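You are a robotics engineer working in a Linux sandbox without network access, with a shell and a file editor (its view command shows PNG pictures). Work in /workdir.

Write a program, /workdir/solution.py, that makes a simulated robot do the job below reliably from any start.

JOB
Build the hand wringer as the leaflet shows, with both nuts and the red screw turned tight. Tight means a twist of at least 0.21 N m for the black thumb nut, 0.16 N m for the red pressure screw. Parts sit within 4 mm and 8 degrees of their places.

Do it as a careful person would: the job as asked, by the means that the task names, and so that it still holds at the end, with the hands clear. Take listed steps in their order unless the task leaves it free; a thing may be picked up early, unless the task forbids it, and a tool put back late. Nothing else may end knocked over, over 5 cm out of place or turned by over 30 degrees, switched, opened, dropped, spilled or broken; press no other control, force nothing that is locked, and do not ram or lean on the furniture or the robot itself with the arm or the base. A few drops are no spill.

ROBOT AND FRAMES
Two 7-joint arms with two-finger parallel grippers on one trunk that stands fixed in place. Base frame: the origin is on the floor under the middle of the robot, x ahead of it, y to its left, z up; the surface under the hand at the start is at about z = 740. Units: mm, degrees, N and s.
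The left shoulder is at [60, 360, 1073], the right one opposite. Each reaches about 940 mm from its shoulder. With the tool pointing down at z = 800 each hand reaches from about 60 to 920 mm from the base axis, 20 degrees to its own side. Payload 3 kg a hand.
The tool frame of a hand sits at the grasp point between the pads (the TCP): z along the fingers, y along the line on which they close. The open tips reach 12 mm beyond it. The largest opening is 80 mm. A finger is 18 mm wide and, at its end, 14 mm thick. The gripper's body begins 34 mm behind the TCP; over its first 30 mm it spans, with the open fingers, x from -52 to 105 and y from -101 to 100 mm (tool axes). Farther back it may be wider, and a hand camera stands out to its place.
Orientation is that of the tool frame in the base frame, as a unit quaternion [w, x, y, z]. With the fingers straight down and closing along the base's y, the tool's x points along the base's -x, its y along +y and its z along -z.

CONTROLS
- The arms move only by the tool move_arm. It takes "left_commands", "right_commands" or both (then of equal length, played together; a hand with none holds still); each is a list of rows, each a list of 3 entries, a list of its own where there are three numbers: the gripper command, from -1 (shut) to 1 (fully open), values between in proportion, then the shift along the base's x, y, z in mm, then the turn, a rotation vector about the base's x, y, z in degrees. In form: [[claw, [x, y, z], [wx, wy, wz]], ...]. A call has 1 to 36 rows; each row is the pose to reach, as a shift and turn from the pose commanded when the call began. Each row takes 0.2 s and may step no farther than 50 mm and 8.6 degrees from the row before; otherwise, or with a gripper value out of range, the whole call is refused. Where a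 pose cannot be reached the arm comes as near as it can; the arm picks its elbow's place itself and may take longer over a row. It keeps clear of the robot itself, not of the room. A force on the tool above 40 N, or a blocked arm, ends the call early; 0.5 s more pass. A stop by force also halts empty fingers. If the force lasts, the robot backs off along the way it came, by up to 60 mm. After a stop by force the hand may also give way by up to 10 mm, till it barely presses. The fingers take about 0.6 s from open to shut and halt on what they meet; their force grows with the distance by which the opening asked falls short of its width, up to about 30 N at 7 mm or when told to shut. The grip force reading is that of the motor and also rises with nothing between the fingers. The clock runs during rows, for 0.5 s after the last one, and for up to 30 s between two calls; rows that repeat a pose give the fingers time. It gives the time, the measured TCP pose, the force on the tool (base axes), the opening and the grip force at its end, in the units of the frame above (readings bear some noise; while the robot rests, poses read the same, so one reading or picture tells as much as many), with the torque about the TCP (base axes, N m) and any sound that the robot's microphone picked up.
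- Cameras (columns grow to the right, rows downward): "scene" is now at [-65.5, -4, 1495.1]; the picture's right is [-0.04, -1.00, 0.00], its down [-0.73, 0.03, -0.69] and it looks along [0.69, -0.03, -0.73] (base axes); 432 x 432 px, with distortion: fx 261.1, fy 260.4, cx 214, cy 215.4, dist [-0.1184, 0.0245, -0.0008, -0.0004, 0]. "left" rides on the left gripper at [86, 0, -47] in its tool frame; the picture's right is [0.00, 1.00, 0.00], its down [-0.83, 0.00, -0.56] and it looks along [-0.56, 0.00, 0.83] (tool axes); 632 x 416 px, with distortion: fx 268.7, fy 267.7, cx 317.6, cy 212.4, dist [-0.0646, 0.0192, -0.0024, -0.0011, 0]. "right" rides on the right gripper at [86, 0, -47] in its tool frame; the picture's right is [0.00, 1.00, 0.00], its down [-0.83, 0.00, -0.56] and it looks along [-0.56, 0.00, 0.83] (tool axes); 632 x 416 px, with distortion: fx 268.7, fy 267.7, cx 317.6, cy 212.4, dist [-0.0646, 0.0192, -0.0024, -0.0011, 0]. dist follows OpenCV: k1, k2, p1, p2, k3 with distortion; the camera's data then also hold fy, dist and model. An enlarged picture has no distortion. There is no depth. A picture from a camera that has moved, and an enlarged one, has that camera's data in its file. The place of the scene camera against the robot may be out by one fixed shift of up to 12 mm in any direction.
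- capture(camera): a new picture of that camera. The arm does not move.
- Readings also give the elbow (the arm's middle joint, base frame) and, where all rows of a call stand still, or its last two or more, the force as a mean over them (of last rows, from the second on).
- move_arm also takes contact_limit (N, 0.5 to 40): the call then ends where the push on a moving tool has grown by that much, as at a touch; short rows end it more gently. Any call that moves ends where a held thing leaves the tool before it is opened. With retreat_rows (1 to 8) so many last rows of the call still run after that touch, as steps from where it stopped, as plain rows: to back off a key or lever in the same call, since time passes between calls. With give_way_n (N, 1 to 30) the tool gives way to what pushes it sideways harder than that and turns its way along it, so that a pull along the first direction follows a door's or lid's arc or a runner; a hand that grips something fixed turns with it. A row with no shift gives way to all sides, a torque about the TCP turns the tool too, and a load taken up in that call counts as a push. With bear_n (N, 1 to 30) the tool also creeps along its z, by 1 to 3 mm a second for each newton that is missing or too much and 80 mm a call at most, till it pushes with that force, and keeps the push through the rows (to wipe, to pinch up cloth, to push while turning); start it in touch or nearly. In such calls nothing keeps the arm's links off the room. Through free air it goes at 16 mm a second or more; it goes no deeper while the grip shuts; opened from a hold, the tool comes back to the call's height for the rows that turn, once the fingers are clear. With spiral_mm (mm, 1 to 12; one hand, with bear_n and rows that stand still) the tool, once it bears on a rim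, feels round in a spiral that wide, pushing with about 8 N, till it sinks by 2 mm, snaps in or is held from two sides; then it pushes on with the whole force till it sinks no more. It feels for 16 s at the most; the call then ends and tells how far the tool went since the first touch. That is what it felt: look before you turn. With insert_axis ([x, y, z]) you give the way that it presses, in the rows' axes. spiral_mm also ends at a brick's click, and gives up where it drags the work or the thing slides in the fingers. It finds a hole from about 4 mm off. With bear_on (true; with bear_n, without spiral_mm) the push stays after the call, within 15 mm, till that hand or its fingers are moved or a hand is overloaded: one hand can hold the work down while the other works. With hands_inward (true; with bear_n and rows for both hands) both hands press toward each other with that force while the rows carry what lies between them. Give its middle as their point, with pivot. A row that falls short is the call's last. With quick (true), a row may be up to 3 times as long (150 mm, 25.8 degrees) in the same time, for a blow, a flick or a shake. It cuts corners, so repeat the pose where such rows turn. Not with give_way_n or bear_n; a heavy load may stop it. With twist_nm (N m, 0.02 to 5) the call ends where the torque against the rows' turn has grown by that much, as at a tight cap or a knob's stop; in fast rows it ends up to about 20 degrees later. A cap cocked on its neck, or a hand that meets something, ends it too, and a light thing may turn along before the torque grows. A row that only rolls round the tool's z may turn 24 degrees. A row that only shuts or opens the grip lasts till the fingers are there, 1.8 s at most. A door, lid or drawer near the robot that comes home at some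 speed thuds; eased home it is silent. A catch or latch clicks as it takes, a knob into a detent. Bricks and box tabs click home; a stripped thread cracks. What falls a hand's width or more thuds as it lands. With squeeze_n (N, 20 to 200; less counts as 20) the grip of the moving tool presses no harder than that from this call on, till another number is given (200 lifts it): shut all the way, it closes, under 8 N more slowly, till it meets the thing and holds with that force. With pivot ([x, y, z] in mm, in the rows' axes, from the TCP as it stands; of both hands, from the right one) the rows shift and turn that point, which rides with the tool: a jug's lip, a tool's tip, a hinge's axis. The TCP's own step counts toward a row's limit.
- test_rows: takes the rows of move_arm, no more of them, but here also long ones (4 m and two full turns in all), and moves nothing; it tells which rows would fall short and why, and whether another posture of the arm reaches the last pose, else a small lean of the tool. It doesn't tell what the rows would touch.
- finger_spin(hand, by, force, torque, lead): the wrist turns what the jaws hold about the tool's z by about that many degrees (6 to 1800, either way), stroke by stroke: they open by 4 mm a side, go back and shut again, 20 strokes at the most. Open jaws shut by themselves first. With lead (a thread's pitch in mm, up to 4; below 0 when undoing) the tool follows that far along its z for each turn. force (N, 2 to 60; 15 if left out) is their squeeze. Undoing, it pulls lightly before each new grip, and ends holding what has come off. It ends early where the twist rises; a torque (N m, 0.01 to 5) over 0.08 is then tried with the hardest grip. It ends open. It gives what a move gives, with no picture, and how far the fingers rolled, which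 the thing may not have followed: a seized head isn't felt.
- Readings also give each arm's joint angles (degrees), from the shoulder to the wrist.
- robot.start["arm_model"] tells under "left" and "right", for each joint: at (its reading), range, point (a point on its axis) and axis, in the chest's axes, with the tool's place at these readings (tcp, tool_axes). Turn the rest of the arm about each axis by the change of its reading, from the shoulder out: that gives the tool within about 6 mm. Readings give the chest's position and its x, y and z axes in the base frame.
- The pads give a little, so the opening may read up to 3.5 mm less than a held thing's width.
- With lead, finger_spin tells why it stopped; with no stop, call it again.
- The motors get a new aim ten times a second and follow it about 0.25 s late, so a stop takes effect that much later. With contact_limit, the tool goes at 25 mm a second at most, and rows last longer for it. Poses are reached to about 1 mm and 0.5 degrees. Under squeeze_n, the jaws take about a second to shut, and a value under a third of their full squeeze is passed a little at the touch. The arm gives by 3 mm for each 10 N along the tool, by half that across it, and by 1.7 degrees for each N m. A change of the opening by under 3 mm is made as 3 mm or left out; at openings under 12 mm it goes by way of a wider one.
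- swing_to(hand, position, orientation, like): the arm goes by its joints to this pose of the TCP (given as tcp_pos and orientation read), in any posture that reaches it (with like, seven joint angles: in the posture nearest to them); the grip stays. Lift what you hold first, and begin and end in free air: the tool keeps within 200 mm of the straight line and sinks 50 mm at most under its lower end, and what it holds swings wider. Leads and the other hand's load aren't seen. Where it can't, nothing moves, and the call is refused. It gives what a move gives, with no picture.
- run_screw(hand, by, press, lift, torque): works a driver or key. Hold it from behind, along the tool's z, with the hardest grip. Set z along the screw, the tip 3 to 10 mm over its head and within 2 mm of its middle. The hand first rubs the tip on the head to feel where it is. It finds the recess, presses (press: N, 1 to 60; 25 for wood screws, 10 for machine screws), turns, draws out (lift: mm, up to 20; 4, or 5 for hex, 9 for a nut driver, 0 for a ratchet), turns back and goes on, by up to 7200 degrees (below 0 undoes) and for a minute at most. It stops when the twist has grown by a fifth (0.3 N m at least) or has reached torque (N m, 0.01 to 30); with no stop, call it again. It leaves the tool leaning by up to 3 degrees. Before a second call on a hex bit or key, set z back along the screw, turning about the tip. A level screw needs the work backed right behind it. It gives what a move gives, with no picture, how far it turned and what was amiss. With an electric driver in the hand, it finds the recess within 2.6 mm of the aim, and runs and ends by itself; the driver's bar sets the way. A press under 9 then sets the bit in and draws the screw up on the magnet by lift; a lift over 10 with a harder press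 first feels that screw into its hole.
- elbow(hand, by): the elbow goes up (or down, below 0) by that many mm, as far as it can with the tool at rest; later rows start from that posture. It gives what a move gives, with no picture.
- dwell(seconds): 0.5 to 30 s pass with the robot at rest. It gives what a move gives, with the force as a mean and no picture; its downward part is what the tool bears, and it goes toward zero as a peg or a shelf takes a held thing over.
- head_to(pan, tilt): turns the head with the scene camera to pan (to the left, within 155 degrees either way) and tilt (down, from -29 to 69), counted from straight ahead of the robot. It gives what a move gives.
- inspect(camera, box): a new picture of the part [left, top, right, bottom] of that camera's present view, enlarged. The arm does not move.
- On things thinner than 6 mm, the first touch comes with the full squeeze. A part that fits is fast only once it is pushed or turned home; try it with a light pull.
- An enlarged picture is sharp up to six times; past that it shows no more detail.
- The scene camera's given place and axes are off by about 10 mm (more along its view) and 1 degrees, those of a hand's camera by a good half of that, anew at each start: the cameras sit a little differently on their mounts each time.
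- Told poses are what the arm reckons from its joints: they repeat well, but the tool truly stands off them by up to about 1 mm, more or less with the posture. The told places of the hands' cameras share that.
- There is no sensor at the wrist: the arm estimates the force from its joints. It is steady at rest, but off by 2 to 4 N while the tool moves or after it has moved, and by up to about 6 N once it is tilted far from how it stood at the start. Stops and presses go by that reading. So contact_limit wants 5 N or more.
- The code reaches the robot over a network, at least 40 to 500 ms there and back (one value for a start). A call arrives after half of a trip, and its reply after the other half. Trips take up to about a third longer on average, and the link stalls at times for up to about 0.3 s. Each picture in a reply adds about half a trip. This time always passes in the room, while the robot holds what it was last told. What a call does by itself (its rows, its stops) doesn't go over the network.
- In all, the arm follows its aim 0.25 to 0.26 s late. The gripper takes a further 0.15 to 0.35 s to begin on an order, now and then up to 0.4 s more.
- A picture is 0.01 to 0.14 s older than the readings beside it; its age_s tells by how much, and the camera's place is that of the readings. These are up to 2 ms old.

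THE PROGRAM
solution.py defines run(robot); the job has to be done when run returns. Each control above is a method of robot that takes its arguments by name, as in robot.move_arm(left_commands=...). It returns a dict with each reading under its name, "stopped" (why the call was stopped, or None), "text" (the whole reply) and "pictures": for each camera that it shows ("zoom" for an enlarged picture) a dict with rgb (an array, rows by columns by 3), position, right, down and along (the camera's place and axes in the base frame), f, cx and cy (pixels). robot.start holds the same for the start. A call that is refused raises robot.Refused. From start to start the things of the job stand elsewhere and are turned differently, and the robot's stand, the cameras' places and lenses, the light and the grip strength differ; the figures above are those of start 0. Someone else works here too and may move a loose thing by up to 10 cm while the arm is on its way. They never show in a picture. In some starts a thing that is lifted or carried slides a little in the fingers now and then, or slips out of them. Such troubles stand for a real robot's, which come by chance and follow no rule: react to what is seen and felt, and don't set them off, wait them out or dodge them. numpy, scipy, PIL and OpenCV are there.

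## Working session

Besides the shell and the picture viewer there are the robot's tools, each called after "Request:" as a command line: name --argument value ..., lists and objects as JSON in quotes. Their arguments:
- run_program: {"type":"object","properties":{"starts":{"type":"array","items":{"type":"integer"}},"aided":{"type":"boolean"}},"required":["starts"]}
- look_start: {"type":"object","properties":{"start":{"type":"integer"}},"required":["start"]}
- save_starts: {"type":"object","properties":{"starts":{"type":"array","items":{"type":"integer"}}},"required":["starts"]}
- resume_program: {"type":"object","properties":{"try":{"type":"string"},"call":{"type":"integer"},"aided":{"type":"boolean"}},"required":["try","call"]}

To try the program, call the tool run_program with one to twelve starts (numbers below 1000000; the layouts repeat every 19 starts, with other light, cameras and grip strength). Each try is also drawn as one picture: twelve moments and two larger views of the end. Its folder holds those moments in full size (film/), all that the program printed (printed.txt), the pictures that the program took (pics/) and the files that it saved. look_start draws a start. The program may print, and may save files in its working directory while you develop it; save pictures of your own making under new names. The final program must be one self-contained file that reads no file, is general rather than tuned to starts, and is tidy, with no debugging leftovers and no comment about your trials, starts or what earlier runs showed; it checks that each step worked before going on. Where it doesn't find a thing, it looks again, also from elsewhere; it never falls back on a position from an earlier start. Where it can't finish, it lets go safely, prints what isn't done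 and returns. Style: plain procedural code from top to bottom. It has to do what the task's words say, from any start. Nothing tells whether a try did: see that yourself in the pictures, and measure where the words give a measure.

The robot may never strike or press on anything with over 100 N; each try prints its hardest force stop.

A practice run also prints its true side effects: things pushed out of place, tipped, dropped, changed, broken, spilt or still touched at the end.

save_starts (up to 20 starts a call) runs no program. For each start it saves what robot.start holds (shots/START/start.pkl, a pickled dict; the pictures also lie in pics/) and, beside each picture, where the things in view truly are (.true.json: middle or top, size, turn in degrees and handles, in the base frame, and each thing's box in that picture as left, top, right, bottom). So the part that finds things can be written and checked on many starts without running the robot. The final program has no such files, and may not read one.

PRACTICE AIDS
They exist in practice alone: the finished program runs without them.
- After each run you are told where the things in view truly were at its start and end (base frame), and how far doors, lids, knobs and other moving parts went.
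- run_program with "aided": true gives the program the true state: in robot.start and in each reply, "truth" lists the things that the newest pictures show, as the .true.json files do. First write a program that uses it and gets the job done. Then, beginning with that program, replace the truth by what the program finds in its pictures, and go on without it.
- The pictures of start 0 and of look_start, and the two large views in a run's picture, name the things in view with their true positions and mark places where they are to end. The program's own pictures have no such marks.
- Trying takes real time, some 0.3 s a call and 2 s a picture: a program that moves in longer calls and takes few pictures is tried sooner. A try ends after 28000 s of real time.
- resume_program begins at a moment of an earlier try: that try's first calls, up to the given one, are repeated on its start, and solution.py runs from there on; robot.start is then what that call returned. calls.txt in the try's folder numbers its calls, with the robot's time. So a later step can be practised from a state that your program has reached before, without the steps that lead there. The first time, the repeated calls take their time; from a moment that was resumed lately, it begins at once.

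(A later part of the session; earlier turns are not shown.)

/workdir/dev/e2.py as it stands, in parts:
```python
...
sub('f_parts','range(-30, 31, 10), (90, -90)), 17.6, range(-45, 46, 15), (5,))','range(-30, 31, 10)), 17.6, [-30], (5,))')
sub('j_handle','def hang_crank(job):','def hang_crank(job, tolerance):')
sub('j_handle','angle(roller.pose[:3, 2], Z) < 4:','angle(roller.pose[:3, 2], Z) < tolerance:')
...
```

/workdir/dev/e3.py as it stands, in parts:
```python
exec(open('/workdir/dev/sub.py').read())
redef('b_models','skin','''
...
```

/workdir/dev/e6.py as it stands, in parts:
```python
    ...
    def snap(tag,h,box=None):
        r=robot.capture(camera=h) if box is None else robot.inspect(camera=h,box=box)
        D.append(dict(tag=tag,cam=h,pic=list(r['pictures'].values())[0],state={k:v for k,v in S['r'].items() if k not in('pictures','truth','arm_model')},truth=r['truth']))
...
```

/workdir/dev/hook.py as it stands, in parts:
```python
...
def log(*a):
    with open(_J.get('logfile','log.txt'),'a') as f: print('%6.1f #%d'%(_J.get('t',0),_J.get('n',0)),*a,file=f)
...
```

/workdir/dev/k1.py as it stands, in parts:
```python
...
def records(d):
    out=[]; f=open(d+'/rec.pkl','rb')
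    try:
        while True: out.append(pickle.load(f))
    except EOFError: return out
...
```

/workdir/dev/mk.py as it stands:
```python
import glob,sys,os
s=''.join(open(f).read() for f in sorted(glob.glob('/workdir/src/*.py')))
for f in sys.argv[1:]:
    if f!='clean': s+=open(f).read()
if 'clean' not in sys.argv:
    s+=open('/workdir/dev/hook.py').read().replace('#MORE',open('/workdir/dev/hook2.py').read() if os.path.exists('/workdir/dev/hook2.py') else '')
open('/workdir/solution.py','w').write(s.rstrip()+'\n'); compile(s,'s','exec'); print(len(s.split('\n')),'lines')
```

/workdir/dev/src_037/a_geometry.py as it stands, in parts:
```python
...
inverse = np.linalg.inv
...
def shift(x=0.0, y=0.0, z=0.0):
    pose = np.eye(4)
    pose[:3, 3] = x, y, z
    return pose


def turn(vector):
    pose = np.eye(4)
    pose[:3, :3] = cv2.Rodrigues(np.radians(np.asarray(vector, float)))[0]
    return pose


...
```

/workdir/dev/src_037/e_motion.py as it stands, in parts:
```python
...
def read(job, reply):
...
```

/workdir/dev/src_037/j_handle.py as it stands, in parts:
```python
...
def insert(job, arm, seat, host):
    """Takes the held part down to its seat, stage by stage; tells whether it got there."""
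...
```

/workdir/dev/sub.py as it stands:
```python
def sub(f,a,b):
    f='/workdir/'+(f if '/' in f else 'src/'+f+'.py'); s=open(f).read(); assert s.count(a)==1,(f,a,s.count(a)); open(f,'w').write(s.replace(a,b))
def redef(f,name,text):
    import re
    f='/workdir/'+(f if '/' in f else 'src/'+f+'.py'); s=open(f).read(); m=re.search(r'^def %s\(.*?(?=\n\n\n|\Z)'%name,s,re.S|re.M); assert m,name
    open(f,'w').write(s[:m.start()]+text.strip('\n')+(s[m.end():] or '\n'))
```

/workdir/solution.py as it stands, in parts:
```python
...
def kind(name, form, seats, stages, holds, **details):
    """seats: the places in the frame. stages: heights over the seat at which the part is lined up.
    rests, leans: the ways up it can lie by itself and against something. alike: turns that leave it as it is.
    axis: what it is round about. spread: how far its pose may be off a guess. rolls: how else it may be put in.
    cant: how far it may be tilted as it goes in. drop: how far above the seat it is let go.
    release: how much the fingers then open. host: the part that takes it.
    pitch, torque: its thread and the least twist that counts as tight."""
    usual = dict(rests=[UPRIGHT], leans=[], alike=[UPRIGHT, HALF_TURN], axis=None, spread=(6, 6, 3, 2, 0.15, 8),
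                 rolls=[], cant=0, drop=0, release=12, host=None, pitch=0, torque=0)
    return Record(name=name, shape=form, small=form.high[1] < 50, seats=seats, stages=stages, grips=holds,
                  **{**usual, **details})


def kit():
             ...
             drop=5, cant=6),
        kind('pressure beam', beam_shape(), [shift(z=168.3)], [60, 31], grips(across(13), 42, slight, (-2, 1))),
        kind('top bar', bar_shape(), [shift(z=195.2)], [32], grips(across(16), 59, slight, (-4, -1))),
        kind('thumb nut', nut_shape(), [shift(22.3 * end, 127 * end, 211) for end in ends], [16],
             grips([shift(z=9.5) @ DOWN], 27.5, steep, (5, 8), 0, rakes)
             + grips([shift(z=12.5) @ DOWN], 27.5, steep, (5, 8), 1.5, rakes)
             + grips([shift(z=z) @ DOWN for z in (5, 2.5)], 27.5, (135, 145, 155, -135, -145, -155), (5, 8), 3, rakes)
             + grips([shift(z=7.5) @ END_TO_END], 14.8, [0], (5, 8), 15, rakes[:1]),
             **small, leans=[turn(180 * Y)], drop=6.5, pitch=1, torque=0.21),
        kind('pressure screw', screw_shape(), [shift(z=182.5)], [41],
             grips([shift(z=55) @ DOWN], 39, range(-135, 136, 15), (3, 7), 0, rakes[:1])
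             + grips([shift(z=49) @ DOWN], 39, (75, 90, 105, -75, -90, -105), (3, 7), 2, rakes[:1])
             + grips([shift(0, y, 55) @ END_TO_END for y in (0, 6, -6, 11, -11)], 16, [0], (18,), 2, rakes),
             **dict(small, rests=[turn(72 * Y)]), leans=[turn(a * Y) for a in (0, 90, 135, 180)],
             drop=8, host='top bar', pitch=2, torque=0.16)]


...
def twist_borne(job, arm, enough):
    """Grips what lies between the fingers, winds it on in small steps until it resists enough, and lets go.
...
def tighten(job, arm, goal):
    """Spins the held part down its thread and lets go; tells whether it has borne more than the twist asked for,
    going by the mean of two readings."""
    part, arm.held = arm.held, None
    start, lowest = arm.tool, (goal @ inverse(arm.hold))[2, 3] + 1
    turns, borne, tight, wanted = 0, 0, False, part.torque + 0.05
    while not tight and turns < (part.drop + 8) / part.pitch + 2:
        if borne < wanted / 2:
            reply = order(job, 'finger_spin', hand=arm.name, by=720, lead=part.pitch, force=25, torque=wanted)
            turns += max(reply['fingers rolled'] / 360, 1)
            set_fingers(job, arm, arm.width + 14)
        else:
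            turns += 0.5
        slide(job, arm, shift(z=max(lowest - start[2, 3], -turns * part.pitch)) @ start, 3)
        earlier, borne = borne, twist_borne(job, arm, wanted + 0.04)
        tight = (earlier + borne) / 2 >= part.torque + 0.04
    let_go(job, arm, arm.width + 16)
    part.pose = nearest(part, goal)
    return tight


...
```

```bash
cd /workdir; export OMP_NUM_THREADS=1; cat > dev/t9.py <<'EOF'
exec(open('/workdir/dev/snap.py').read())
T={412:[(-261,-64,-179),(-390,-90,-38)],413:[(-280,-90,-12),(-340,-90,-122)],414:[(-208,131,-48),(-340,-90,-47)],415:[(-291,-105,-90),(-340,-90,-51)],416:[(-187,-96,-53),(-242,-55,33)],417:[(-230,-90,164),(-181,-28,174)],418:[(-244,22,-83),(-340,-90,53)],419:[(-280,-90,87),(-211,-98,124)],420:[(-330,-90,-27),(-423,-128,3)],421:[(-206,-15,21),(-340,-90,63)],422:[(-285,-55,-179),(-390,-90,-65)],423:[(-246,92,-3),(-340,-90,-54)]}
for s,nuts in T.items():
    d='/workdir/runs/037_start%d'%s; R=records(d); L=open(d+'/log.txt',errors='ignore').read().split('\n')
    def tool(n,h):
        r=R[n][2]; t=shift(*r[h+'_tcp_pos']); t[:3,:3]=Rotation.from_quat(np.roll(r[h+'_orientation'],-1)).as_matrix(); return t
    on=False
    for l in L:
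        if '#' not in l: continue
        n=int(l.split('#')[1].split()[0])
        if 'DONE top bar' in l: on=True; first=None; Rt=np.eye(4); b=[]; rolled=0; pd=0; continue
        if not on: continue
        if 'plan thumb nut' in l and 'None' not in l: h=l.split('nut ')[1].split()[0]
        if 'grasp True' in l:
            g=tool(n,h); first=g if first is None else first
        if 'insert True' in l: Rt=tool(n,h)@inverse(g)@Rt
        if 'put down' in l: Rt=tool(n-1,h)@inverse(g)@Rt; pd+=1
        if 'borne' in l: b.append(float(l.split('borne')[1].split()[0]))
        if 'finger_spin' in l: rolled+=R[n][2]['fingers rolled']
        if 'DONE thumb nut' in l:
            y,a0,a1=min(nuts,key=lambda v:abs(v[0]-first[1,3])); v=(Rt@turn(a0*Z))[:2,0]
            print(s,'turned',round((np.degrees(np.arctan2(v[1],v[0]))-a1-180)%360+180+1800),'rolled',rolled,'pd',pd,b[2:]); nuts.remove((y,a0,a1))
            first=None; Rt=np.eye(4); b=[]; rolled=0; pd=0; on=bool(nuts)
EOF
python3 dev/t9.py
```

```text
  File "/workdir/dev/t9.py", line 16, in <module>
    if 'insert True' in l: Rt=tool(n,h)@inverse(g)@Rt
                              ~~~~^^^^^
  File "/workdir/dev/t9.py", line 6, in tool
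    r=R[n][2]; t=shift(*r[h+'_tcp_pos']); t[:3,:3]=Rotation.from_quat(np.roll(r[h+'_orientation'],-1)).as_matrix(); return t
                        ~^^^^^^^^^^^^^^
KeyError: 'right_tcp_pos'
```

```bash
cd /workdir; export OMP_NUM_THREADS=1; python3 - <<'EOF'
exec(open('dev/sub.py').read())
sub('dev/t9.py',"        r=R[n][2]; t=shift","        while h+'_tcp_pos' not in R[n][2]: n-=1\n        r=R[n][2]; t=shift")
EOF
python3 dev/t9.py
```

```text
412 turned 2175 rolled 2085.0 pd 0 [0.33, 0.32]
412 turned 2183 rolled 2087.0 pd 0 [0.12, 0.39]
413 turned 2181 rolled 2086.0 pd 0 [0.35, 0.41]
413 turned 2181 rolled 2086.0 pd 1 [0.36, 0.24]
414 turned 2175 rolled 2086.0 pd 0 [0.37, 0.43]
414 turned 2178 rolled 2097.0 pd 1 [0.34, 0.11, 0.27, 0.24]
415 turned 2177 rolled 2086.0 pd 0 [0.24, 0.36]
415 turned 2174 rolled 2076.0 pd 0 [0.27, 0.39]
416 turned 2179 rolled 2113.0 pd 0 [0.46, 0.34]
416 turned 2174 rolled 2091.0 pd 0 [0.34, 0.39]
417 turned 2174 rolled 2091.0 pd 0 [0.32, 0.23]
417 turned 2172 rolled 2085.0 pd 0 [0.36, 0.3]
418 turned 2180 rolled 2111.0 pd 0 [0.24, 0.32]
418 turned 2181 rolled 2098.0 pd 0 [0.26, 0.04, 0.17, 0.37]
419 turned 2166 rolled 2092.0 pd 1 [0.38, 0.37]
419 turned 2179 rolled 2086.0 pd 0 [0.47, 0.4]
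420 turned 2186 rolled 2086.0 pd 0 [0.53]
420 turned 2179 rolled 2091.0 pd 0 [0.43, 0.43]
421 turned 2175 rolled 2096.0 pd 0 [0.38, 0.27]
421 turned 2181 rolled 2091.0 pd 1 [0.33, 0.34]
422 turned 2179 rolled 2091.0 pd 0 [0.28, 0.48]
422 turned 2178 rolled 2092.0 pd 0 [0.15, 0.15, 0.28, 0.38]
423 turned 2181 rolled 2086.0 pd 0 [0.21, 0.45]
423 turned 2172 rolled 2103.0 pd 0 [0.25, 0.33]
```

```bash
cd /workdir; export OMP_NUM_THREADS=1; cat > dev/t10.py <<'EOF'
exec(open('/workdir/dev/snap.py').read())
import collections
A=collections.defaultdict(list); sd=[]; per=[]
for d in sorted(glob.glob('/workdir/runs/'+sys.argv[1])):
    R=records(d); seqs=[]
    for l in open(d+'/log.txt',errors='ignore'):
        if '#' not in l: continue
        n=int(l.split('#')[1].split()[0])
        if 'finger_spin' in l: h=l.split('finger_spin ')[1].split()[0]; hit='rose' in l or any(s[0] for s in seqs)
        if ' borne' in l:
            m=[]; i=n-2
            while len(R[i][1][h+'_commands'])==2 and R[i][1][h+'_commands'][0][0]==-1: m.insert(0,R[i][2][h+'_moment'][2]); i-=1
            seqs.append((hit,m))
        if 'DONE' in l and seqs:
            base=np.concatenate([m for t,m in seqs if not t] or [[0]]); sd.append(base.std())
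            tight=[np.array(m)-base.mean() for t,m in seqs if t]
            for j,m in enumerate(tight):
                for k,v in enumerate(m): A['nut' in l,min(j,1),k].append(v)
            if 'nut' in l: per.append((d[-3:],[m.round(2).tolist() for m in tight]))
            seqs=[]
print('noise',np.mean(sd))
for k in sorted(A): print(k,len(A[k]),round(np.mean(A[k]),3),round(np.std(A[k]),3))
for p in per[-24:]: print(*p)
EOF
python3 dev/t10.py '03[127]*'
```

```text
noise 0.06546427806438863
(False, 0, 0) 34 0.28 0.083
(False, 0, 1) 9 0.244 0.071
(False, 0, 2) 4 0.648 0.242
(False, 0, 3) 1 0.786 0.0
(False, 1, 0) 21 0.364 0.231
(False, 1, 1) 7 0.548 0.208
(False, 1, 2) 2 0.514 0.041
(True, 0, 0) 69 0.234 0.13
(True, 0, 1) 48 0.256 0.138
(True, 0, 2) 39 0.271 0.143
(True, 0, 3) 24 0.258 0.148
(True, 0, 4) 16 0.25 0.122
(True, 0, 5) 14 0.299 0.158
(True, 0, 6) 11 0.293 0.162
(True, 0, 7) 9 0.311 0.124
(True, 1, 0) 57 0.244 0.131
(True, 1, 1) 36 0.232 0.127
(True, 1, 2) 27 0.221 0.182
(True, 1, 3) 19 0.224 0.137
(True, 1, 4) 16 0.324 0.105
(True, 1, 5) 8 0.273 0.159
(True, 1, 6) 5 0.151 0.107
(True, 1, 7) 4 0.097 0.093
412 [[0.19, 0.41], [0.03, 0.42]]
412 [[0.36, 0.46, 0.39, 0.36, 0.24, 0.24, 0.3, 0.28], [0.27, 0.38, 0.57]]
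413 [[0.28, 0.15, 0.25, 0.36], [0.27, 0.18, 0.1, 0.24, 0.4]]
413 [[0.06, 0.27, 0.39], [0.14, 0.04, 0.29]]
414 [[0.35], [0.38]]
414 [[-0.05, 0.11, 0.17, 0.35], [0.26], [0.28, 0.15, 0.03, 0.4, 0.36, 0.53], [0.11, 0.18, 0.08, 0.1, 0.14, 0.22, 0.33]]
415 [[0.29], [0.21, 0.45]]
415 [[0.36], [0.53, 0.41, 0.23, 0.13, 0.23, 0.06, 0.02, 0.23]]
416 [[0.18, 0.26, 0.38], [0.26]]
416 [[0.26], [0.45]]
417 [[0.34], [0.2]]
417 [[0.36], [0.2, 0.28]]
418 [[0.39, 0.46, 0.28, 0.3, 0.15, 0.18, 0.04, 0.19], [0.28]]
418 [[0.08, -0.06, 0.05, 0.12, 0.12, 0.14, 0.14, 0.16], [0.3, 0.36, 0.32, 0.3, 0.24, 0.17, 0.07, 0.01], [0.26], [0.19, 0.23, 0.38]]
419 [[0.04, 0.32, 0.44], [0.2, 0.24, 0.53]]
419 [[0.23, 0.18, 0.11, 0.02, 0.17, 0.28, 0.32, 0.45], [0.33]]
420 [[0.45, 0.42, 0.36, 0.58]]
420 [[0.15, 0.3, 0.31, 0.24, 0.34, 0.46], [0.43]]
421 [[0.14, 0.22, 0.32], [0.32]]
421 [[0.24], [0.33]]
422 [[0.19], [0.33, 0.34, 0.43]]
422 [[0.08, 0.33, 0.26, 0.36, 0.32, 0.36, 0.2, 0.13], [0.24], [0.22, 0.07, -0.02, 0.18, 0.37], [0.25, 0.16, 0.09, -0.0, 0.37]]
423 [[0.19], [0.12, 0.08, 0.21, 0.4]]
423 [[0.31], [0.42]]
```

```bash
cd /workdir; python3 - <<'EOF'
exec(open('dev/sub.py').read())
sub('f_parts',"    pitch, torque: its thread and the least twist that counts as tight.","    pitch, torque, aim: its thread, the least twist that counts as tight and the twist to go for.")
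sub('f_parts',"pitch=0, torque=0)","pitch=0, torque=0, aim=0)")
sub('f_parts',"torque=0.21)","torque=0.21, aim=0.31)")
sub('f_parts',"torque=0.16)","torque=0.16, aim=0.21)")
sub('j_handle',"    turns, borne, tight, wanted = 0, 0, False, part.torque + 0.05\n","    turns, borne, tight = 0, 0, False\n")
sub('j_handle',"borne < wanted / 2","borne < part.aim / 2")
sub('j_handle',"torque=wanted)","torque=part.aim)")
sub('j_handle',"twist_borne(job, arm, wanted + 0.04)","twist_borne(job, arm, 1.2 * part.aim)")
EOF
python3 dev/mk.py clean; awk 'length>120' solution.py; grep -n "def tighten" -A22 solution.py; rm -rf dev/src_038; cp -r src dev/src_038; cp solution.py dev/solution_038.py
```

```text
1703 lines
1587:def tighten(job, arm, goal):
1588-    """Spins the held part down its thread and lets go; tells whether it has borne more than the twist asked for,
1589-    going by the mean of two readings."""
1590-    part, arm.held = arm.held, None
1591-    start, lowest = arm.tool, (goal @ inverse(arm.hold))[2, 3] + 1
1592-    turns, borne, tight = 0, 0, False
1593-    while not tight and turns < (part.drop + 8) / part.pitch + 2:
1594-        if borne < part.aim / 2:
1595-            reply = order(job, 'finger_spin', hand=arm.name, by=720, lead=part.pitch, force=25, torque=part.aim)
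1596-            turns += max(reply['fingers rolled'] / 360, 1)
1597-            set_fingers(job, arm, arm.width + 14)
1598-        else:
1599-            turns += 0.5
1600-        slide(job, arm, shift(z=max(lowest - start[2, 3], -turns * part.pitch)) @ start, 3)
1601-        earlier, borne = borne, twist_borne(job, arm, 1.2 * part.aim)
1602-        tight = (earlier + borne) / 2 >= part.torque + 0.04
1603-    let_go(job, arm, arm.width + 16)
1604-    part.pose = nearest(part, goal)
1605-    return tight
1606-
1607-
1608-def coaxial(job, arm):
1609-    """Whether the held part can be spun just as it is held."""
```

Request:
run_program --starts '[424,425,426,427,428,429,430,431,432,433,434,435]'

```text
start 424: the program ran to its end; ended at 2162 s after 1008 calls; force stops 0; side effects: none; picture: runs/038_start424/film.png
truly, at the start (base frame, mm): drip gutter middle [525.0, -435.0, 761.0], turned 0.0 degrees; crank roller middle [444.0, -22.0, 765.0], turned -90.0 degrees; plain roller middle [525.0, 226.0, 770.0], turned 0.0 degrees; bearing block middle [727.0, 428.0, 764.0], turned 92.0 degrees; red spring middle [700.0, 280.0, 761.0], turned -90.0 degrees; apron board middle [520.0, 315.0, 759.0], turned 0.0 degrees; bearing block middle [700.0, 340.0, 764.0], turned -90.0 degrees; red spring middle [700.0, 225.0, 761.0], turned -90.0 degrees; apron board middle [520.0, 397.0, 759.0], turned 0.0 degrees; black pressure beam middle [525.0, -260.0, 761.0], turned 0.0 degrees; green top bar middle [525.0, -342.0, 766.0], turned 0.0 degrees; black thumb nut middle [695.0, -259.0, 756.0], turned 88.0 degrees; black thumb nut middle [705.0, -370.0, 756.0], turned -14.0 degrees; red pressure screw middle [674.0, -492.0, 769.0], turned -106.0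 degrees; wringer frame middle [615.0, 0.0, 860.0], turned -90.0 degrees; blue work board middle [550.0, -20.0, 747.0], turned -90.0 degrees
truly, at the end (base frame, mm): drip gutter middle [615.0, 0.0, 772.0], turned 90.0 degrees; crank roller middle [615.0, -38.0, 805.0], turned -90.0 degrees; plain roller middle [616.0, 0.0, 869.0], turned 90.0 degrees; bearing block middle [616.0, -129.0, 889.0], turned 90.0 degrees; red spring middle [614.0, -128.0, 906.0], turned -71.0 degrees; apron board middle [676.0, -1.0, 838.0], turned -90.0 degrees; bearing block middle [615.0, 128.0, 889.0], turned 90.0 degrees; red spring middle [615.0, 128.0, 906.0], turned 24.0 degrees; apron board middle [553.0, 0.0, 838.0], turned -90.0 degrees; black pressure beam middle [616.0, 1.0, 925.0], turned 90.0 degrees; green top bar middle [616.0, -1.0, 956.0], turned 90.0 degrees; black thumb nut middle [638.0, 128.0, 968.0], turned 150.0 degrees; black thumb nut middle [593.0, -128.0, 968.0], turned 67.0 degrees; red pressure screw middle [616.0, -1.0, 964.0], turned -32.0 degrees; screw holder middle [695.0, -430.0, 769.0], turned -90.0 degrees
The wringer is built.

start 425: the program ran to its end; ended at 1829 s after 903 calls; force stops 0; side effects: none; picture: runs/038_start425/film.png
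truly, at the start (base frame, mm): drip gutter middle [475.0, -385.0, 761.0], turned 0.0 degrees; crank roller middle [394.0, 28.0, 765.0], turned -90.0 degrees; plain roller middle [475.0, 276.0, 770.0], turned 0.0 degrees; bearing block middle [650.0, 450.0, 764.0], turned -90.0 degrees; red spring middle [650.0, 330.0, 761.0], turned -90.0 degrees; apron board middle [470.0, 365.0, 759.0], turned 0.0 degrees; bearing block middle [650.0, 390.0, 764.0], turned -90.0 degrees; red spring middle [650.0, 275.0, 761.0], turned -90.0 degrees; apron board middle [470.0, 447.0, 759.0], turned 0.0 degrees; black pressure beam middle [475.0, -210.0, 761.0], turned 0.0 degrees; green top bar middle [475.0, -292.0, 766.0], turned 0.0 degrees; black thumb nut middle [667.0, -216.0, 756.0], turned 8.0 degrees; black thumb nut middle [660.0, -162.0, 756.0], turned 169.0 degrees; red pressure screw middle [628.0, -409.0, 769.0], turned 87.0 degrees; wringer leaflet middle [802.0, -297.0, 873.0], turned -89.0 degrees; screw holder middle [645.0, -380.0, 769.0], turned -90.0 degrees
truly, at the end (base frame, mm): drip gutter middle [564.0, 51.0, 772.0], turned 90.0 degrees; crank roller middle [566.0, 12.0, 805.0], turned -90.0 degrees; plain roller middle [566.0, 50.0, 869.0], turned 90.0 degrees; bearing block middle [566.0, 178.0, 890.0], turned 90.0 degrees; red spring middle [565.0, -78.0, 906.0], turned -89.0 degrees; apron board middle [626.0, 50.0, 838.0], turned -90.0 degrees; bearing block middle [565.0, -78.0, 890.0], turned -90.0 degrees; red spring middle [565.0, 178.0, 907.0], turned 69.0 degrees; apron board middle [502.0, 49.0, 838.0], turned -90.0 degrees; black pressure beam middle [564.0, 51.0, 925.0], turned 90.0 degrees; green top bar middle [565.0, 50.0, 956.0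], turned 90.0 degrees; black thumb nut middle [587.0, 178.0, 968.0], turned 89.0 degrees; black thumb nut middle [542.0, -78.0, 968.0], turned 75.0 degrees; red pressure screw middle [565.0, 50.0, 964.0], turned 23.0 degrees; screw holder middle [645.0, -380.0, 769.0], turned -90.0 degrees
The wringer is built.

start 426: the program ran to its end; ended at 2283 s after 949 calls; force stops 0; side effects: none; picture: runs/038_start426/film.png
truly, at the start (base frame, mm): drip gutter middle [425.0, -335.0, 761.0], turned 0.0 degrees; crank roller middle [344.0, 78.0, 765.0], turned -90.0 degrees; plain roller middle [425.0, 326.0, 770.0], turned 0.0 degrees; bearing block middle [614.0, 530.0, 764.0], turned 88.0 degrees; red spring middle [600.0, 380.0, 761.0], turned -90.0 degrees; apron board middle [420.0, 415.0, 759.0], turned 0.0 degrees; bearing block middle [600.0, 440.0, 764.0], turned -90.0 degrees; red spring middle [600.0, 325.0, 761.0], turned -90.0 degrees; apron board middle [420.0, 497.0, 759.0], turned 0.0 degrees; black pressure beam middle [425.0, -160.0, 761.0], turned 0.0 degrees; green top bar middle [425.0, -242.0, 766.0], turned 0.0 degrees; black thumb nut middle [600.0, -180.0, 756.0], turned -90.0 degrees; black thumb nut middle [600.0, -240.0, 756.0], turned -90.0 degrees; red pressure screw middle [587.0, -388.0, 769.0], turned -65.0 degrees; wringer leaflet middle [783.0, -207.0, 873.0], turned -80.0 degrees; wringer frame middle [515.0, 100.0, 860.0], turned -90.0 degrees
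truly, at the end (base frame, mm): drip gutter middle [515.0, 100.0, 772.0], turned 90.0 degrees; crank roller middle [516.0, 63.0, 805.0], turned -90.0 degrees; plain roller middle [514.0, 100.0, 869.0], turned 90.0 degrees; bearing block middle [515.0, 228.0, 890.0], turned -90.0 degrees; red spring middle [515.0, 228.0, 907.0], turned 37.0 degrees; apron board middle [452.0, 100.0, 838.0], turned -90.0 degrees; bearing block middle [516.0, -27.0, 890.0], turned -90.0 degrees; red spring middle [515.0, -28.0, 907.0], turned -144.0 degrees; apron board middle [577.0, 99.0, 838.0], turned -90.0 degrees; black pressure beam middle [515.0, 100.0, 925.0], turned 90.0 degrees; green top bar middle [514.0, 100.0, 956.0], turned 90.0 degrees; black thumb nut middle [492.0, -28.0, 968.0], turned -16.0 degrees; black thumb nut middle [537.0, 228.0, 968.0], turned -32.0 degrees; red pressure screw middle [514.0, 100.0, 964.0], turned 21.0 degrees; screw holder middle [595.0, -330.0, 769.0], turned -90.0 degrees
The wringer is built.

start 427: the program ran to its end; ended at 1778 s after 864 calls; force stops 0; side effects: none; picture: runs/038_start427/film.png
truly, at the start (base frame, mm): drip gutter middle [475.0, -385.0, 761.0], turned 0.0 degrees; crank roller middle [394.0, 28.0, 765.0], turned -90.0 degrees; plain roller middle [475.0, 276.0, 770.0], turned 0.0 degrees; bearing block middle [650.0, 450.0, 764.0], turned -90.0 degrees; red spring middle [623.0, 536.0, 750.0], turned -4.0 degrees; apron board middle [470.0, 365.0, 759.0], turned 0.0 degrees; bearing block middle [650.0, 390.0, 764.0], turned -90.0 degrees; red spring middle [650.0, 275.0, 761.0], turned -90.0 degrees; apron board middle [470.0, 447.0, 759.0], turned 0.0 degrees; black pressure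 beam middle [475.0, -210.0, 761.0], turned 0.0 degrees; green top bar middle [475.0, -292.0, 766.0], turned 0.0 degrees; black thumb nut middle [659.0, -156.0, 756.0], turned 89.0 degrees; black thumb nut middle [650.0, -290.0, 756.0], turned -90.0 degrees; red pressure screw middle [645.0, -380.0, 784.0], turned -90.0 degrees; screw holder middle [645.0, -380.0, 769.0], turned -90.0 degrees; wringer frame middle [565.0, 50.0, 860.0], turned -90.0 degrees
truly, at the end (base frame, mm): drip gutter middle [564.0, 50.0, 772.0], turned 90.0 degrees; crank roller middle [565.0, 13.0, 805.0], turned -90.0 degrees; plain roller middle [564.0, 50.0, 869.0], turned 90.0 degrees; bearing block middle [565.0, 178.0, 890.0], turned 90.0 degrees; red spring middle [566.0, 178.0, 907.0], turned -93.0 degrees; apron board middle [626.0, 50.0, 838.0], turned -90.0 degrees; bearing block middle [565.0, -77.0, 890.0], turned -90.0 degrees; red spring middle [566.0, -77.0, 907.0], turned -117.0 degrees; apron board middle [502.0, 50.0, 838.0], turned -90.0 degrees; black pressure beam middle [565.0, 50.0, 925.0], turned 90.0 degrees; green top bar middle [564.0, 49.0, 956.0], turned 90.0 degrees; black thumb nut middle [542.0, -78.0, 968.0], turned -75.0 degrees; black thumb nut middle [587.0, 178.0, 968.0], turned 76.0 degrees; red pressure screw middle [564.0, 49.0, 964.0], turned -14.0 degrees; screw holder middle [645.0, -380.0, 769.0], turned -90.0 degrees
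The wringer is built.

start 428: the program ran to its end; ended at 1583 s after 762 calls; force stops 0; side effects: none; picture: runs/038_start428/film.png
truly, at the start (base frame, mm): drip gutter middle [475.0, -485.0, 761.0], turned 0.0 degrees; crank roller middle [394.0, -72.0, 765.0], turned -90.0 degrees; plain roller middle [475.0, 176.0, 770.0], turned 0.0 degrees; bearing block middle [653.0, 375.0, 764.0], turned -77.0 degrees; red spring middle [650.0, 230.0, 761.0], turned -90.0 degrees; apron board middle [470.0, 265.0, 759.0], turned 0.0 degrees; bearing block middle [650.0, 290.0, 764.0], turned -90.0 degrees; red spring middle [650.0, 175.0, 761.0], turned -90.0 degrees; apron board middle [470.0, 347.0, 759.0], turned 0.0 degrees; black pressure beam middle [422.0, -307.0, 761.0], turned 174.0 degrees; green top bar middle [475.0, -392.0, 766.0], turned 0.0 degrees; black thumb nut middle [657.0, -392.0, 756.0], turned -34.0 degrees; black thumb nut middle [655.0, -283.0, 756.0], turned 93.0 degrees; red pressure screw middle [645.0, -480.0, 784.0], turned -90.0 degrees; wringer frame middle [565.0, -50.0, 860.0], turned -90.0 degrees; blue work board middle [500.0, -70.0, 747.0], turned -90.0 degrees
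truly, at the end (base frame, mm): drip gutter middle [564.0, -50.0, 772.0], turned 90.0 degrees; crank roller middle [561.0, -88.0, 806.0], turned -90.0 degrees; plain roller middle [564.0, -49.0, 869.0], turned 90.0 degrees; bearing block middle [565.0, 78.0, 889.0], turned 90.0 degrees; red spring middle [566.0, -177.0, 906.0], turned -68.0 degrees; apron board middle [503.0, -49.0, 838.0], turned -90.0 degrees; bearing block middle [565.0, -178.0, 889.0], turned -90.0 degrees; red spring middle [566.0, 79.0, 906.0], turned -128.0 degrees; apron board middle [627.0, -51.0, 838.0], turned -90.0 degrees; black pressure beam middle [566.0, -50.0, 925.0], turned -90.0 degrees; green top bar middle [565.0, -49.0, 956.0], turned 90.0 degrees; black thumb nut middle [588.0, 78.0, 968.0], turned 23.0 degrees; black thumb nut middle [655.0, -283.0, 756.0], turned 93.0 degrees; red pressure screw middle [645.0, -480.0, 784.0], turned -90.0 degrees; screw holder middle [645.0, -480.0, 769.0], turned -90.0 degrees
Stopped: the thumb nut cannot be gripped where it lies
Not done: thumb nut, pressure screw

start 429: the program ran to its end; ended at 1830 s after 877 calls; force stops 0; side effects: none; picture: runs/038_start429/film.png
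truly, at the start (base frame, mm): drip gutter middle [475.0, -385.0, 761.0], turned 0.0 degrees; crank roller middle [394.0, 28.0, 765.0], turned -90.0 degrees; plain roller middle [475.0, 276.0, 770.0], turned 0.0 degrees; bearing block middle [679.0, 467.0, 764.0], turned -112.0 degrees; red spring middle [650.0, 330.0, 761.0], turned -90.0 degrees; apron board middle [470.0, 365.0, 759.0], turned 0.0 degrees; bearing block middle [650.0, 390.0, 764.0], turned -90.0 degrees; red spring middle [650.0, 275.0, 761.0], turned -90.0 degrees; apron board middle [470.0, 447.0, 759.0], turned 0.0 degrees; black pressure beam middle [475.0, -210.0, 761.0], turned 0.0 degrees; green top bar middle [475.0, -292.0, 766.0], turned 0.0 degrees; black thumb nut middle [653.0, -269.0, 756.0], turned -91.0 degrees; black thumb nut middle [649.0, -315.0, 756.0], turned 174.0 degrees; red pressure screw middle [621.0, -351.0, 769.0], turned 22.0 degrees; wringer frame middle [565.0, 50.0, 860.0], turned -90.0 degrees; wringer leaflet middle [824.0, -250.0, 873.0], turned -91.0 degrees
truly, at the end (base frame, mm): drip gutter middle [565.0, 51.0, 772.0], turned 90.0 degrees; crank roller middle [566.0, 13.0, 805.0], turned -90.0 degrees; plain roller middle [566.0, 50.0, 869.0], turned 90.0 degrees; bearing block middle [565.0, 178.0, 889.0], turned 90.0 degrees; red spring middle [565.0, -78.0, 906.0], turned -81.0 degrees; apron board middle [626.0, 49.0, 838.0], turned -90.0 degrees; bearing block middle [565.0, -78.0, 889.0], turned -90.0 degrees; red spring middle [565.0, 178.0, 906.0], turned 65.0 degrees; apron board middle [502.0, 49.0, 838.0], turned -90.0 degrees; black pressure beam middle [564.0, 50.0, 925.0], turned 90.0 degrees; green top bar middle [564.0, 50.0,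 956.0], turned 90.0 degrees; black thumb nut middle [542.0, -78.0, 968.0], turned -50.0 degrees; black thumb nut middle [587.0, 178.0, 968.0], turned -144.0 degrees; red pressure screw middle [564.0, 50.0, 964.0], turned -26.0 degrees; screw holder middle [645.0, -380.0, 769.0], turned -90.0 degrees
The wringer is built.

start 430: the program ran to its end; ended at 2115 s after 911 calls; force stops 0; side effects: none; picture: runs/038_start430/film.png
truly, at the start (base frame, mm): drip gutter middle [425.0, -485.0, 761.0], turned 0.0 degrees; crank roller middle [344.0, -72.0, 765.0], turned -90.0 degrees; plain roller middle [425.0, 176.0, 770.0], turned 0.0 degrees; bearing block middle [600.0, 350.0, 764.0], turned -90.0 degrees; red spring middle [600.0, 230.0, 761.0], turned -90.0 degrees; apron board middle [420.0, 265.0, 759.0], turned 0.0 degrees; bearing block middle [600.0, 290.0, 764.0], turned -90.0 degrees; red spring middle [600.0, 175.0, 761.0], turned -90.0 degrees; apron board middle [420.0, 347.0, 759.0], turned 0.0 degrees; black pressure beam middle [425.0, -310.0, 761.0], turned 0.0 degrees; green top bar middle [425.0, -392.0, 766.0], turned 0.0 degrees; black thumb nut middle [603.0, -275.0, 756.0], turned -9.0 degrees; black thumb nut middle [607.0, -418.0, 756.0], turned 175.0 degrees; red pressure screw middle [595.0, -480.0, 784.0], turned -90.0 degrees; screw holder middle [595.0, -480.0, 769.0], turned -90.0 degrees; wringer frame middle [515.0, -50.0, 860.0], turned -90.0 degrees
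truly, at the end (base frame, mm): drip gutter middle [515.0, -50.0, 772.0], turned 90.0 degrees; crank roller middle [503.0, -88.0, 808.0], turned -90.0 degrees; plain roller middle [516.0, -49.0, 869.0], turned 90.0 degrees; bearing block middle [515.0, 78.0, 889.0], turned 90.0 degrees; red spring middle [514.0, -178.0, 906.0], turned -125.0 degrees; apron board middle [453.0, -50.0, 838.0], turned -90.0 degrees; bearing block middle [515.0, -178.0, 889.0], turned -90.0 degrees; red spring middle [514.0, 78.0, 906.0], turned -115.0 degrees; apron board middle [576.0, -49.0, 838.0], turned -90.0 degrees; black pressure beam middle [514.0, -50.0, 925.0], turned 90.0 degrees; green top bar middle [515.0, -49.0, 956.0], turned 90.0 degrees; black thumb nut middle [492.0, -178.0, 968.0], turned 167.0 degrees; black thumb nut middle [538.0, 78.0, 968.0], turned -122.0 degrees; red pressure screw middle [515.0, -49.0, 964.0], turned 1.0 degrees; screw holder middle [595.0, -480.0, 769.0], turned -90.0 degrees
The wringer is built.

start 431: the program ran to its end; ended at 1704 s after 810 calls; force stops 0; side effects: none; picture: runs/038_start431/film.png
truly, at the start (base frame, mm): drip gutter middle [425.0, -485.0, 761.0], turned 0.0 degrees; crank roller middle [344.0, -72.0, 765.0], turned -90.0 degrees; plain roller middle [425.0, 176.0, 770.0], turned 0.0 degrees; bearing block middle [600.0, 350.0, 764.0], turned -90.0 degrees; red spring middle [600.0, 230.0, 761.0], turned -90.0 degrees; apron board middle [420.0, 265.0, 759.0], turned 0.0 degrees; bearing block middle [600.0, 290.0, 764.0], turned -90.0 degrees; red spring middle [600.0, 175.0, 761.0], turned -90.0 degrees; apron board middle [420.0, 347.0, 759.0], turned 0.0 degrees; black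 pressure beam middle [425.0, -310.0, 761.0], turned 0.0 degrees; green top bar middle [425.0, -392.0, 766.0], turned 0.0 degrees; black thumb nut middle [607.0, -261.0, 756.0], turned -63.0 degrees; black thumb nut middle [600.0, -390.0, 756.0], turned -90.0 degrees; red pressure screw middle [595.0, -480.0, 784.0], turned -90.0 degrees; wringer frame middle [515.0, -50.0, 860.0], turned -90.0 degrees; screw holder middle [595.0, -480.0, 769.0], turned -90.0 degrees
truly, at the end (base frame, mm): drip gutter middle [515.0, -50.0, 772.0], turned 90.0 degrees; crank roller middle [514.0, -87.0, 805.0], turned -90.0 degrees; plain roller middle [514.0, -49.0, 869.0], turned 90.0 degrees; bearing block middle [516.0, 78.0, 890.0], turned 90.0 degrees; red spring middle [517.0, -178.0, 907.0], turned -71.0 degrees; apron board middle [453.0, -50.0, 838.0], turned -90.0 degrees; bearing block middle [516.0, -178.0, 890.0], turned -90.0 degrees; red spring middle [517.0, 78.0, 907.0], turned 171.0 degrees; apron board middle [577.0, -49.0, 838.0], turned -90.0 degrees; black pressure beam middle [515.0, -51.0, 925.0], turned 90.0 degrees; green top bar middle [516.0, -50.0, 956.0], turned 90.0 degrees; black thumb nut middle [538.0, 78.0, 968.0], turned 169.0 degrees; black thumb nut middle [493.0, -178.0, 968.0], turned -37.0 degrees; red pressure screw middle [516.0, -50.0, 964.0], turned -3.0 degrees; screw holder middle [595.0, -480.0, 769.0], turned -90.0 degrees
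The wringer is built.

start 432: the program ran to its end; ended at 918 s after 415 calls; force stops 0; side effects: none; picture: runs/038_start432/film.png
truly, at the start (base frame, mm): drip gutter middle [525.0, -435.0, 761.0], turned 0.0 degrees; crank roller middle [444.0, -22.0, 765.0], turned -90.0 degrees; plain roller middle [525.0, 226.0, 770.0], turned 0.0 degrees; bearing block middle [751.0, 443.0, 758.0], turned 169.0 degrees; red spring middle [690.0, 419.0, 761.0], turned 163.0 degrees; apron board middle [520.0, 315.0, 759.0], turned 0.0 degrees; bearing block middle [700.0, 340.0, 764.0], turned -90.0 degrees; red spring middle [700.0, 225.0, 761.0], turned -90.0 degrees; apron board middle [520.0, 397.0, 759.0], turned 0.0 degrees; black pressure beam middle [480.0, -254.0, 761.0], turned -178.0 degrees; green top bar middle [525.0, -342.0, 766.0], turned 0.0 degrees; black thumb nut middle [700.0, -280.0, 756.0], turned -90.0 degrees; black thumb nut middle [700.0, -340.0, 756.0], turned -90.0 degrees; red pressure screw middle [670.0, -539.0, 753.0], turned -8.0 degrees; screw holder middle [695.0, -430.0, 769.0], turned -90.0 degrees; wringer frame middle [615.0, 0.0, 860.0], turned -90.0 degrees
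truly, at the end (base frame, mm): drip gutter middle [615.0, 0.0, 772.0], turned 90.0 degrees; crank roller middle [619.0, -37.0, 806.0], turned -90.0 degrees; plain roller middle [525.0, 226.0, 770.0], turned 0.0 degrees; bearing block middle [751.0, 443.0, 758.0], turned 168.0 degrees; red spring middle [690.0, 419.0, 761.0], turned 163.0 degrees; apron board middle [520.0, 315.0, 759.0], turned 0.0 degrees; bearing block middle [700.0, 340.0, 764.0], turned -90.0 degrees; red spring middle [700.0, 225.0, 761.0], turned -90.0 degrees; apron board middle [624.0, 199.0, 871.0], turned -89.0 degrees; black pressure beam middle [480.0, -254.0, 761.0], turned -178.0 degrees; green top bar middle [525.0, -342.0, 766.0], turned 0.0 degrees; black thumb nut middle [700.0, -280.0, 756.0], turned -90.0 degrees; black thumb nut middle [700.0, -340.0, 756.0], turned -90.0 degrees; red pressure screw middle [670.0, -539.0, 753.0], turned -8.0 degrees; screw holder middle [695.0, -430.0, 769.0], turned -90.0 degrees
Stopped: the apron board is nowhere to be seen
Not done: apron board, apron board, plain roller, bearing block, bearing block, red spring, red spring, pressure beam, top bar, thumb nut, thumb nut, pressure screw

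start 433: the program ran to its end; ended at 2041 s after 874 calls; force stops 0; side effects: none; picture: runs/038_start433/film.png
truly, at the start (base frame, mm): drip gutter middle [425.0, -435.0, 761.0], turned 0.0 degrees; crank roller middle [344.0, -22.0, 765.0], turned -90.0 degrees; plain roller middle [425.0, 226.0, 770.0], turned 0.0 degrees; bearing block middle [600.0, 400.0, 764.0], turned -90.0 degrees; red spring middle [600.0, 280.0, 761.0], turned -90.0 degrees; apron board middle [420.0, 315.0, 759.0], turned 0.0 degrees; bearing block middle [600.0, 340.0, 764.0], turned -90.0 degrees; red spring middle [600.0, 225.0, 761.0], turned -90.0 degrees; apron board middle [420.0, 397.0, 759.0], turned 0.0 degrees; black pressure beam middle [403.0, -270.0, 761.0], turned 180.0 degrees; green top bar middle [425.0, -342.0, 766.0], turned 0.0 degrees; black thumb nut middle [543.0, -208.0, 756.0], turned 130.0 degrees; black thumb nut middle [600.0, -340.0, 756.0], turned -90.0 degrees; red pressure screw middle [581.0, -482.0, 775.0], turned 4.0 degrees; wringer leaflet middle [798.0, -261.0, 873.0], turned -89.0 degrees; wringer frame middle [515.0, 0.0, 860.0], turned -90.0 degrees
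truly, at the end (base frame, mm): drip gutter middle [515.0, 0.0, 772.0], turned 90.0 degrees; crank roller middle [516.0, -39.0, 805.0], turned -90.0 degrees; plain roller middle [515.0, -1.0, 869.0], turned 90.0 degrees; bearing block middle [515.0, -128.0, 889.0], turned -90.0 degrees; red spring middle [514.0, 128.0, 906.0], turned 106.0 degrees; apron board middle [452.0, -1.0, 838.0], turned -90.0 degrees; bearing block middle [515.0, 127.0, 889.0], turned 90.0 degrees; red spring middle [514.0, -128.0, 906.0], turned 60.0 degrees; apron board middle [577.0, 1.0, 838.0], turned -90.0 degrees; black pressure beam middle [515.0, 0.0, 925.0], turned -90.0 degrees; green top bar middle [515.0, 0.0, 956.0], turned 90.0 degrees; black thumb nut middle [538.0, 128.0, 968.0], turned 116.0 degrees; black thumb nut middle [493.0, -128.0, 968.0], turned -57.0 degrees; red pressure screw middle [515.0, 0.0, 964.0], turned 58.0 degrees; screw holder middle [596.0, -429.0, 769.0], turned -91.0 degrees
The wringer is built.

start 434: the program ran to its end; ended at 1893 s after 903 calls; force stops 0; side effects: none; picture: runs/038_start434/film.png
truly, at the start (base frame, mm): drip gutter middle [425.0, -435.0, 761.0], turned 0.0 degrees; crank roller middle [344.0, -22.0, 765.0], turned -90.0 degrees; plain roller middle [425.0, 226.0, 770.0], turned 0.0 degrees; bearing block middle [600.0, 400.0, 764.0], turned -90.0 degrees; red spring middle [600.0, 280.0, 761.0], turned -90.0 degrees; apron board middle [420.0, 315.0, 759.0], turned 0.0 degrees; bearing block middle [600.0, 340.0, 764.0], turned -90.0 degrees; red spring middle [600.0, 225.0, 761.0], turned -90.0 degrees; apron board middle [420.0, 397.0, 759.0], turned 0.0 degrees; black pressure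 beam middle [425.0, -260.0, 761.0], turned 0.0 degrees; green top bar middle [425.0, -342.0, 766.0], turned 0.0 degrees; black thumb nut middle [599.0, -291.0, 756.0], turned -105.0 degrees; black thumb nut middle [600.0, -340.0, 756.0], turned -90.0 degrees; red pressure screw middle [582.0, -462.0, 769.0], turned 83.0 degrees; screw holder middle [595.0, -430.0, 769.0], turned -90.0 degrees; wringer leaflet middle [818.0, -285.0, 873.0], turned -90.0 degrees
truly, at the end (base frame, mm): drip gutter middle [515.0, 0.0, 772.0], turned 90.0 degrees; crank roller middle [519.0, -38.0, 806.0], turned -90.0 degrees; plain roller middle [514.0, 0.0, 869.0], turned 90.0 degrees; bearing block middle [515.0, -127.0, 889.0], turned -90.0 degrees; red spring middle [517.0, 128.0, 906.0], turned 107.0 degrees; apron board middle [454.0, 0.0, 838.0], turned -90.0 degrees; bearing block middle [515.0, 128.0, 889.0], turned 90.0 degrees; red spring middle [516.0, -128.0, 906.0], turned 37.0 degrees; apron board middle [576.0, 0.0, 838.0], turned -90.0 degrees; black pressure beam middle [516.0, 1.0, 925.0], turned 90.0 degrees; green top bar middle [516.0, -1.0, 956.0], turned 90.0 degrees; black thumb nut middle [493.0, -128.0, 968.0], turned -101.0 degrees; black thumb nut middle [538.0, 128.0, 968.0], turned -48.0 degrees; red pressure screw middle [516.0, -1.0, 964.0], turned 35.0 degrees; screw holder middle [595.0, -430.0, 769.0], turned -90.0 degrees
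The wringer is built.

start 435: the program ran to its end; ended at 941 s after 354 calls; force stops 0; side effects: none; picture: runs/038_start435/film.png
truly, at the start (base frame, mm): drip gutter middle [575.0, -385.0, 761.0], turned 0.0 degrees; crank roller middle [494.0, 28.0, 765.0], turned -90.0 degrees; plain roller middle [575.0, 276.0, 770.0], turned 0.0 degrees; bearing block middle [750.0, 450.0, 764.0], turned -90.0 degrees; red spring middle [750.0, 330.0, 761.0], turned -90.0 degrees; apron board middle [570.0, 365.0, 759.0], turned 0.0 degrees; bearing block middle [750.0, 390.0, 764.0], turned -90.0 degrees; red spring middle [750.0, 275.0, 761.0], turned -90.0 degrees; apron board middle [570.0, 447.0, 759.0], turned 0.0 degrees; black pressure beam middle [575.0, -210.0, 761.0], turned 0.0 degrees; green top bar middle [575.0, -292.0, 766.0], turned 0.0 degrees; black thumb nut middle [764.0, -187.0, 756.0], turned -96.0 degrees; black thumb nut middle [751.0, -242.0, 756.0], turned -55.0 degrees; red pressure screw middle [745.0, -380.0, 784.0], turned -90.0 degrees; wringer frame middle [665.0, 50.0, 860.0], turned -90.0 degrees; blue work board middle [600.0, 30.0, 747.0], turned -90.0 degrees
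truly, at the end (base frame, mm): drip gutter middle [555.0, -26.0, 792.0], turned 30.0 degrees; crank roller middle [494.0, 28.0, 765.0], turned -90.0 degrees; plain roller middle [575.0, 276.0, 770.0], turned 0.0 degrees; bearing block middle [750.0, 450.0, 764.0], turned -90.0 degrees; red spring middle [750.0, 330.0, 761.0], turned -90.0 degrees; apron board middle [570.0, 365.0, 759.0], turned 0.0 degrees; bearing block middle [750.0, 390.0, 764.0], turned -90.0 degrees; red spring middle [750.0, 275.0, 761.0], turned -90.0 degrees; apron board middle [570.0, 447.0, 759.0], turned 0.0 degrees; black pressure beam middle [575.0, -210.0, 761.0], turned 0.0 degrees; green top bar middle [575.0, -292.0, 766.0], turned 0.0 degrees; black thumb nut middle [764.0, -187.0, 756.0], turned -96.0 degrees; black thumb nut middle [751.0, -242.0, 756.0], turned -55.0 degrees; red pressure screw middle [745.0, -380.0, 784.0], turned -90.0 degrees
Stopped: the drip gutter is nowhere to be seen
Not done: drip gutter, crank roller, apron board, apron board, plain roller, bearing block, bearing block, red spring, red spring, pressure beam, top bar, thumb nut, thumb nut, pressure screw
```

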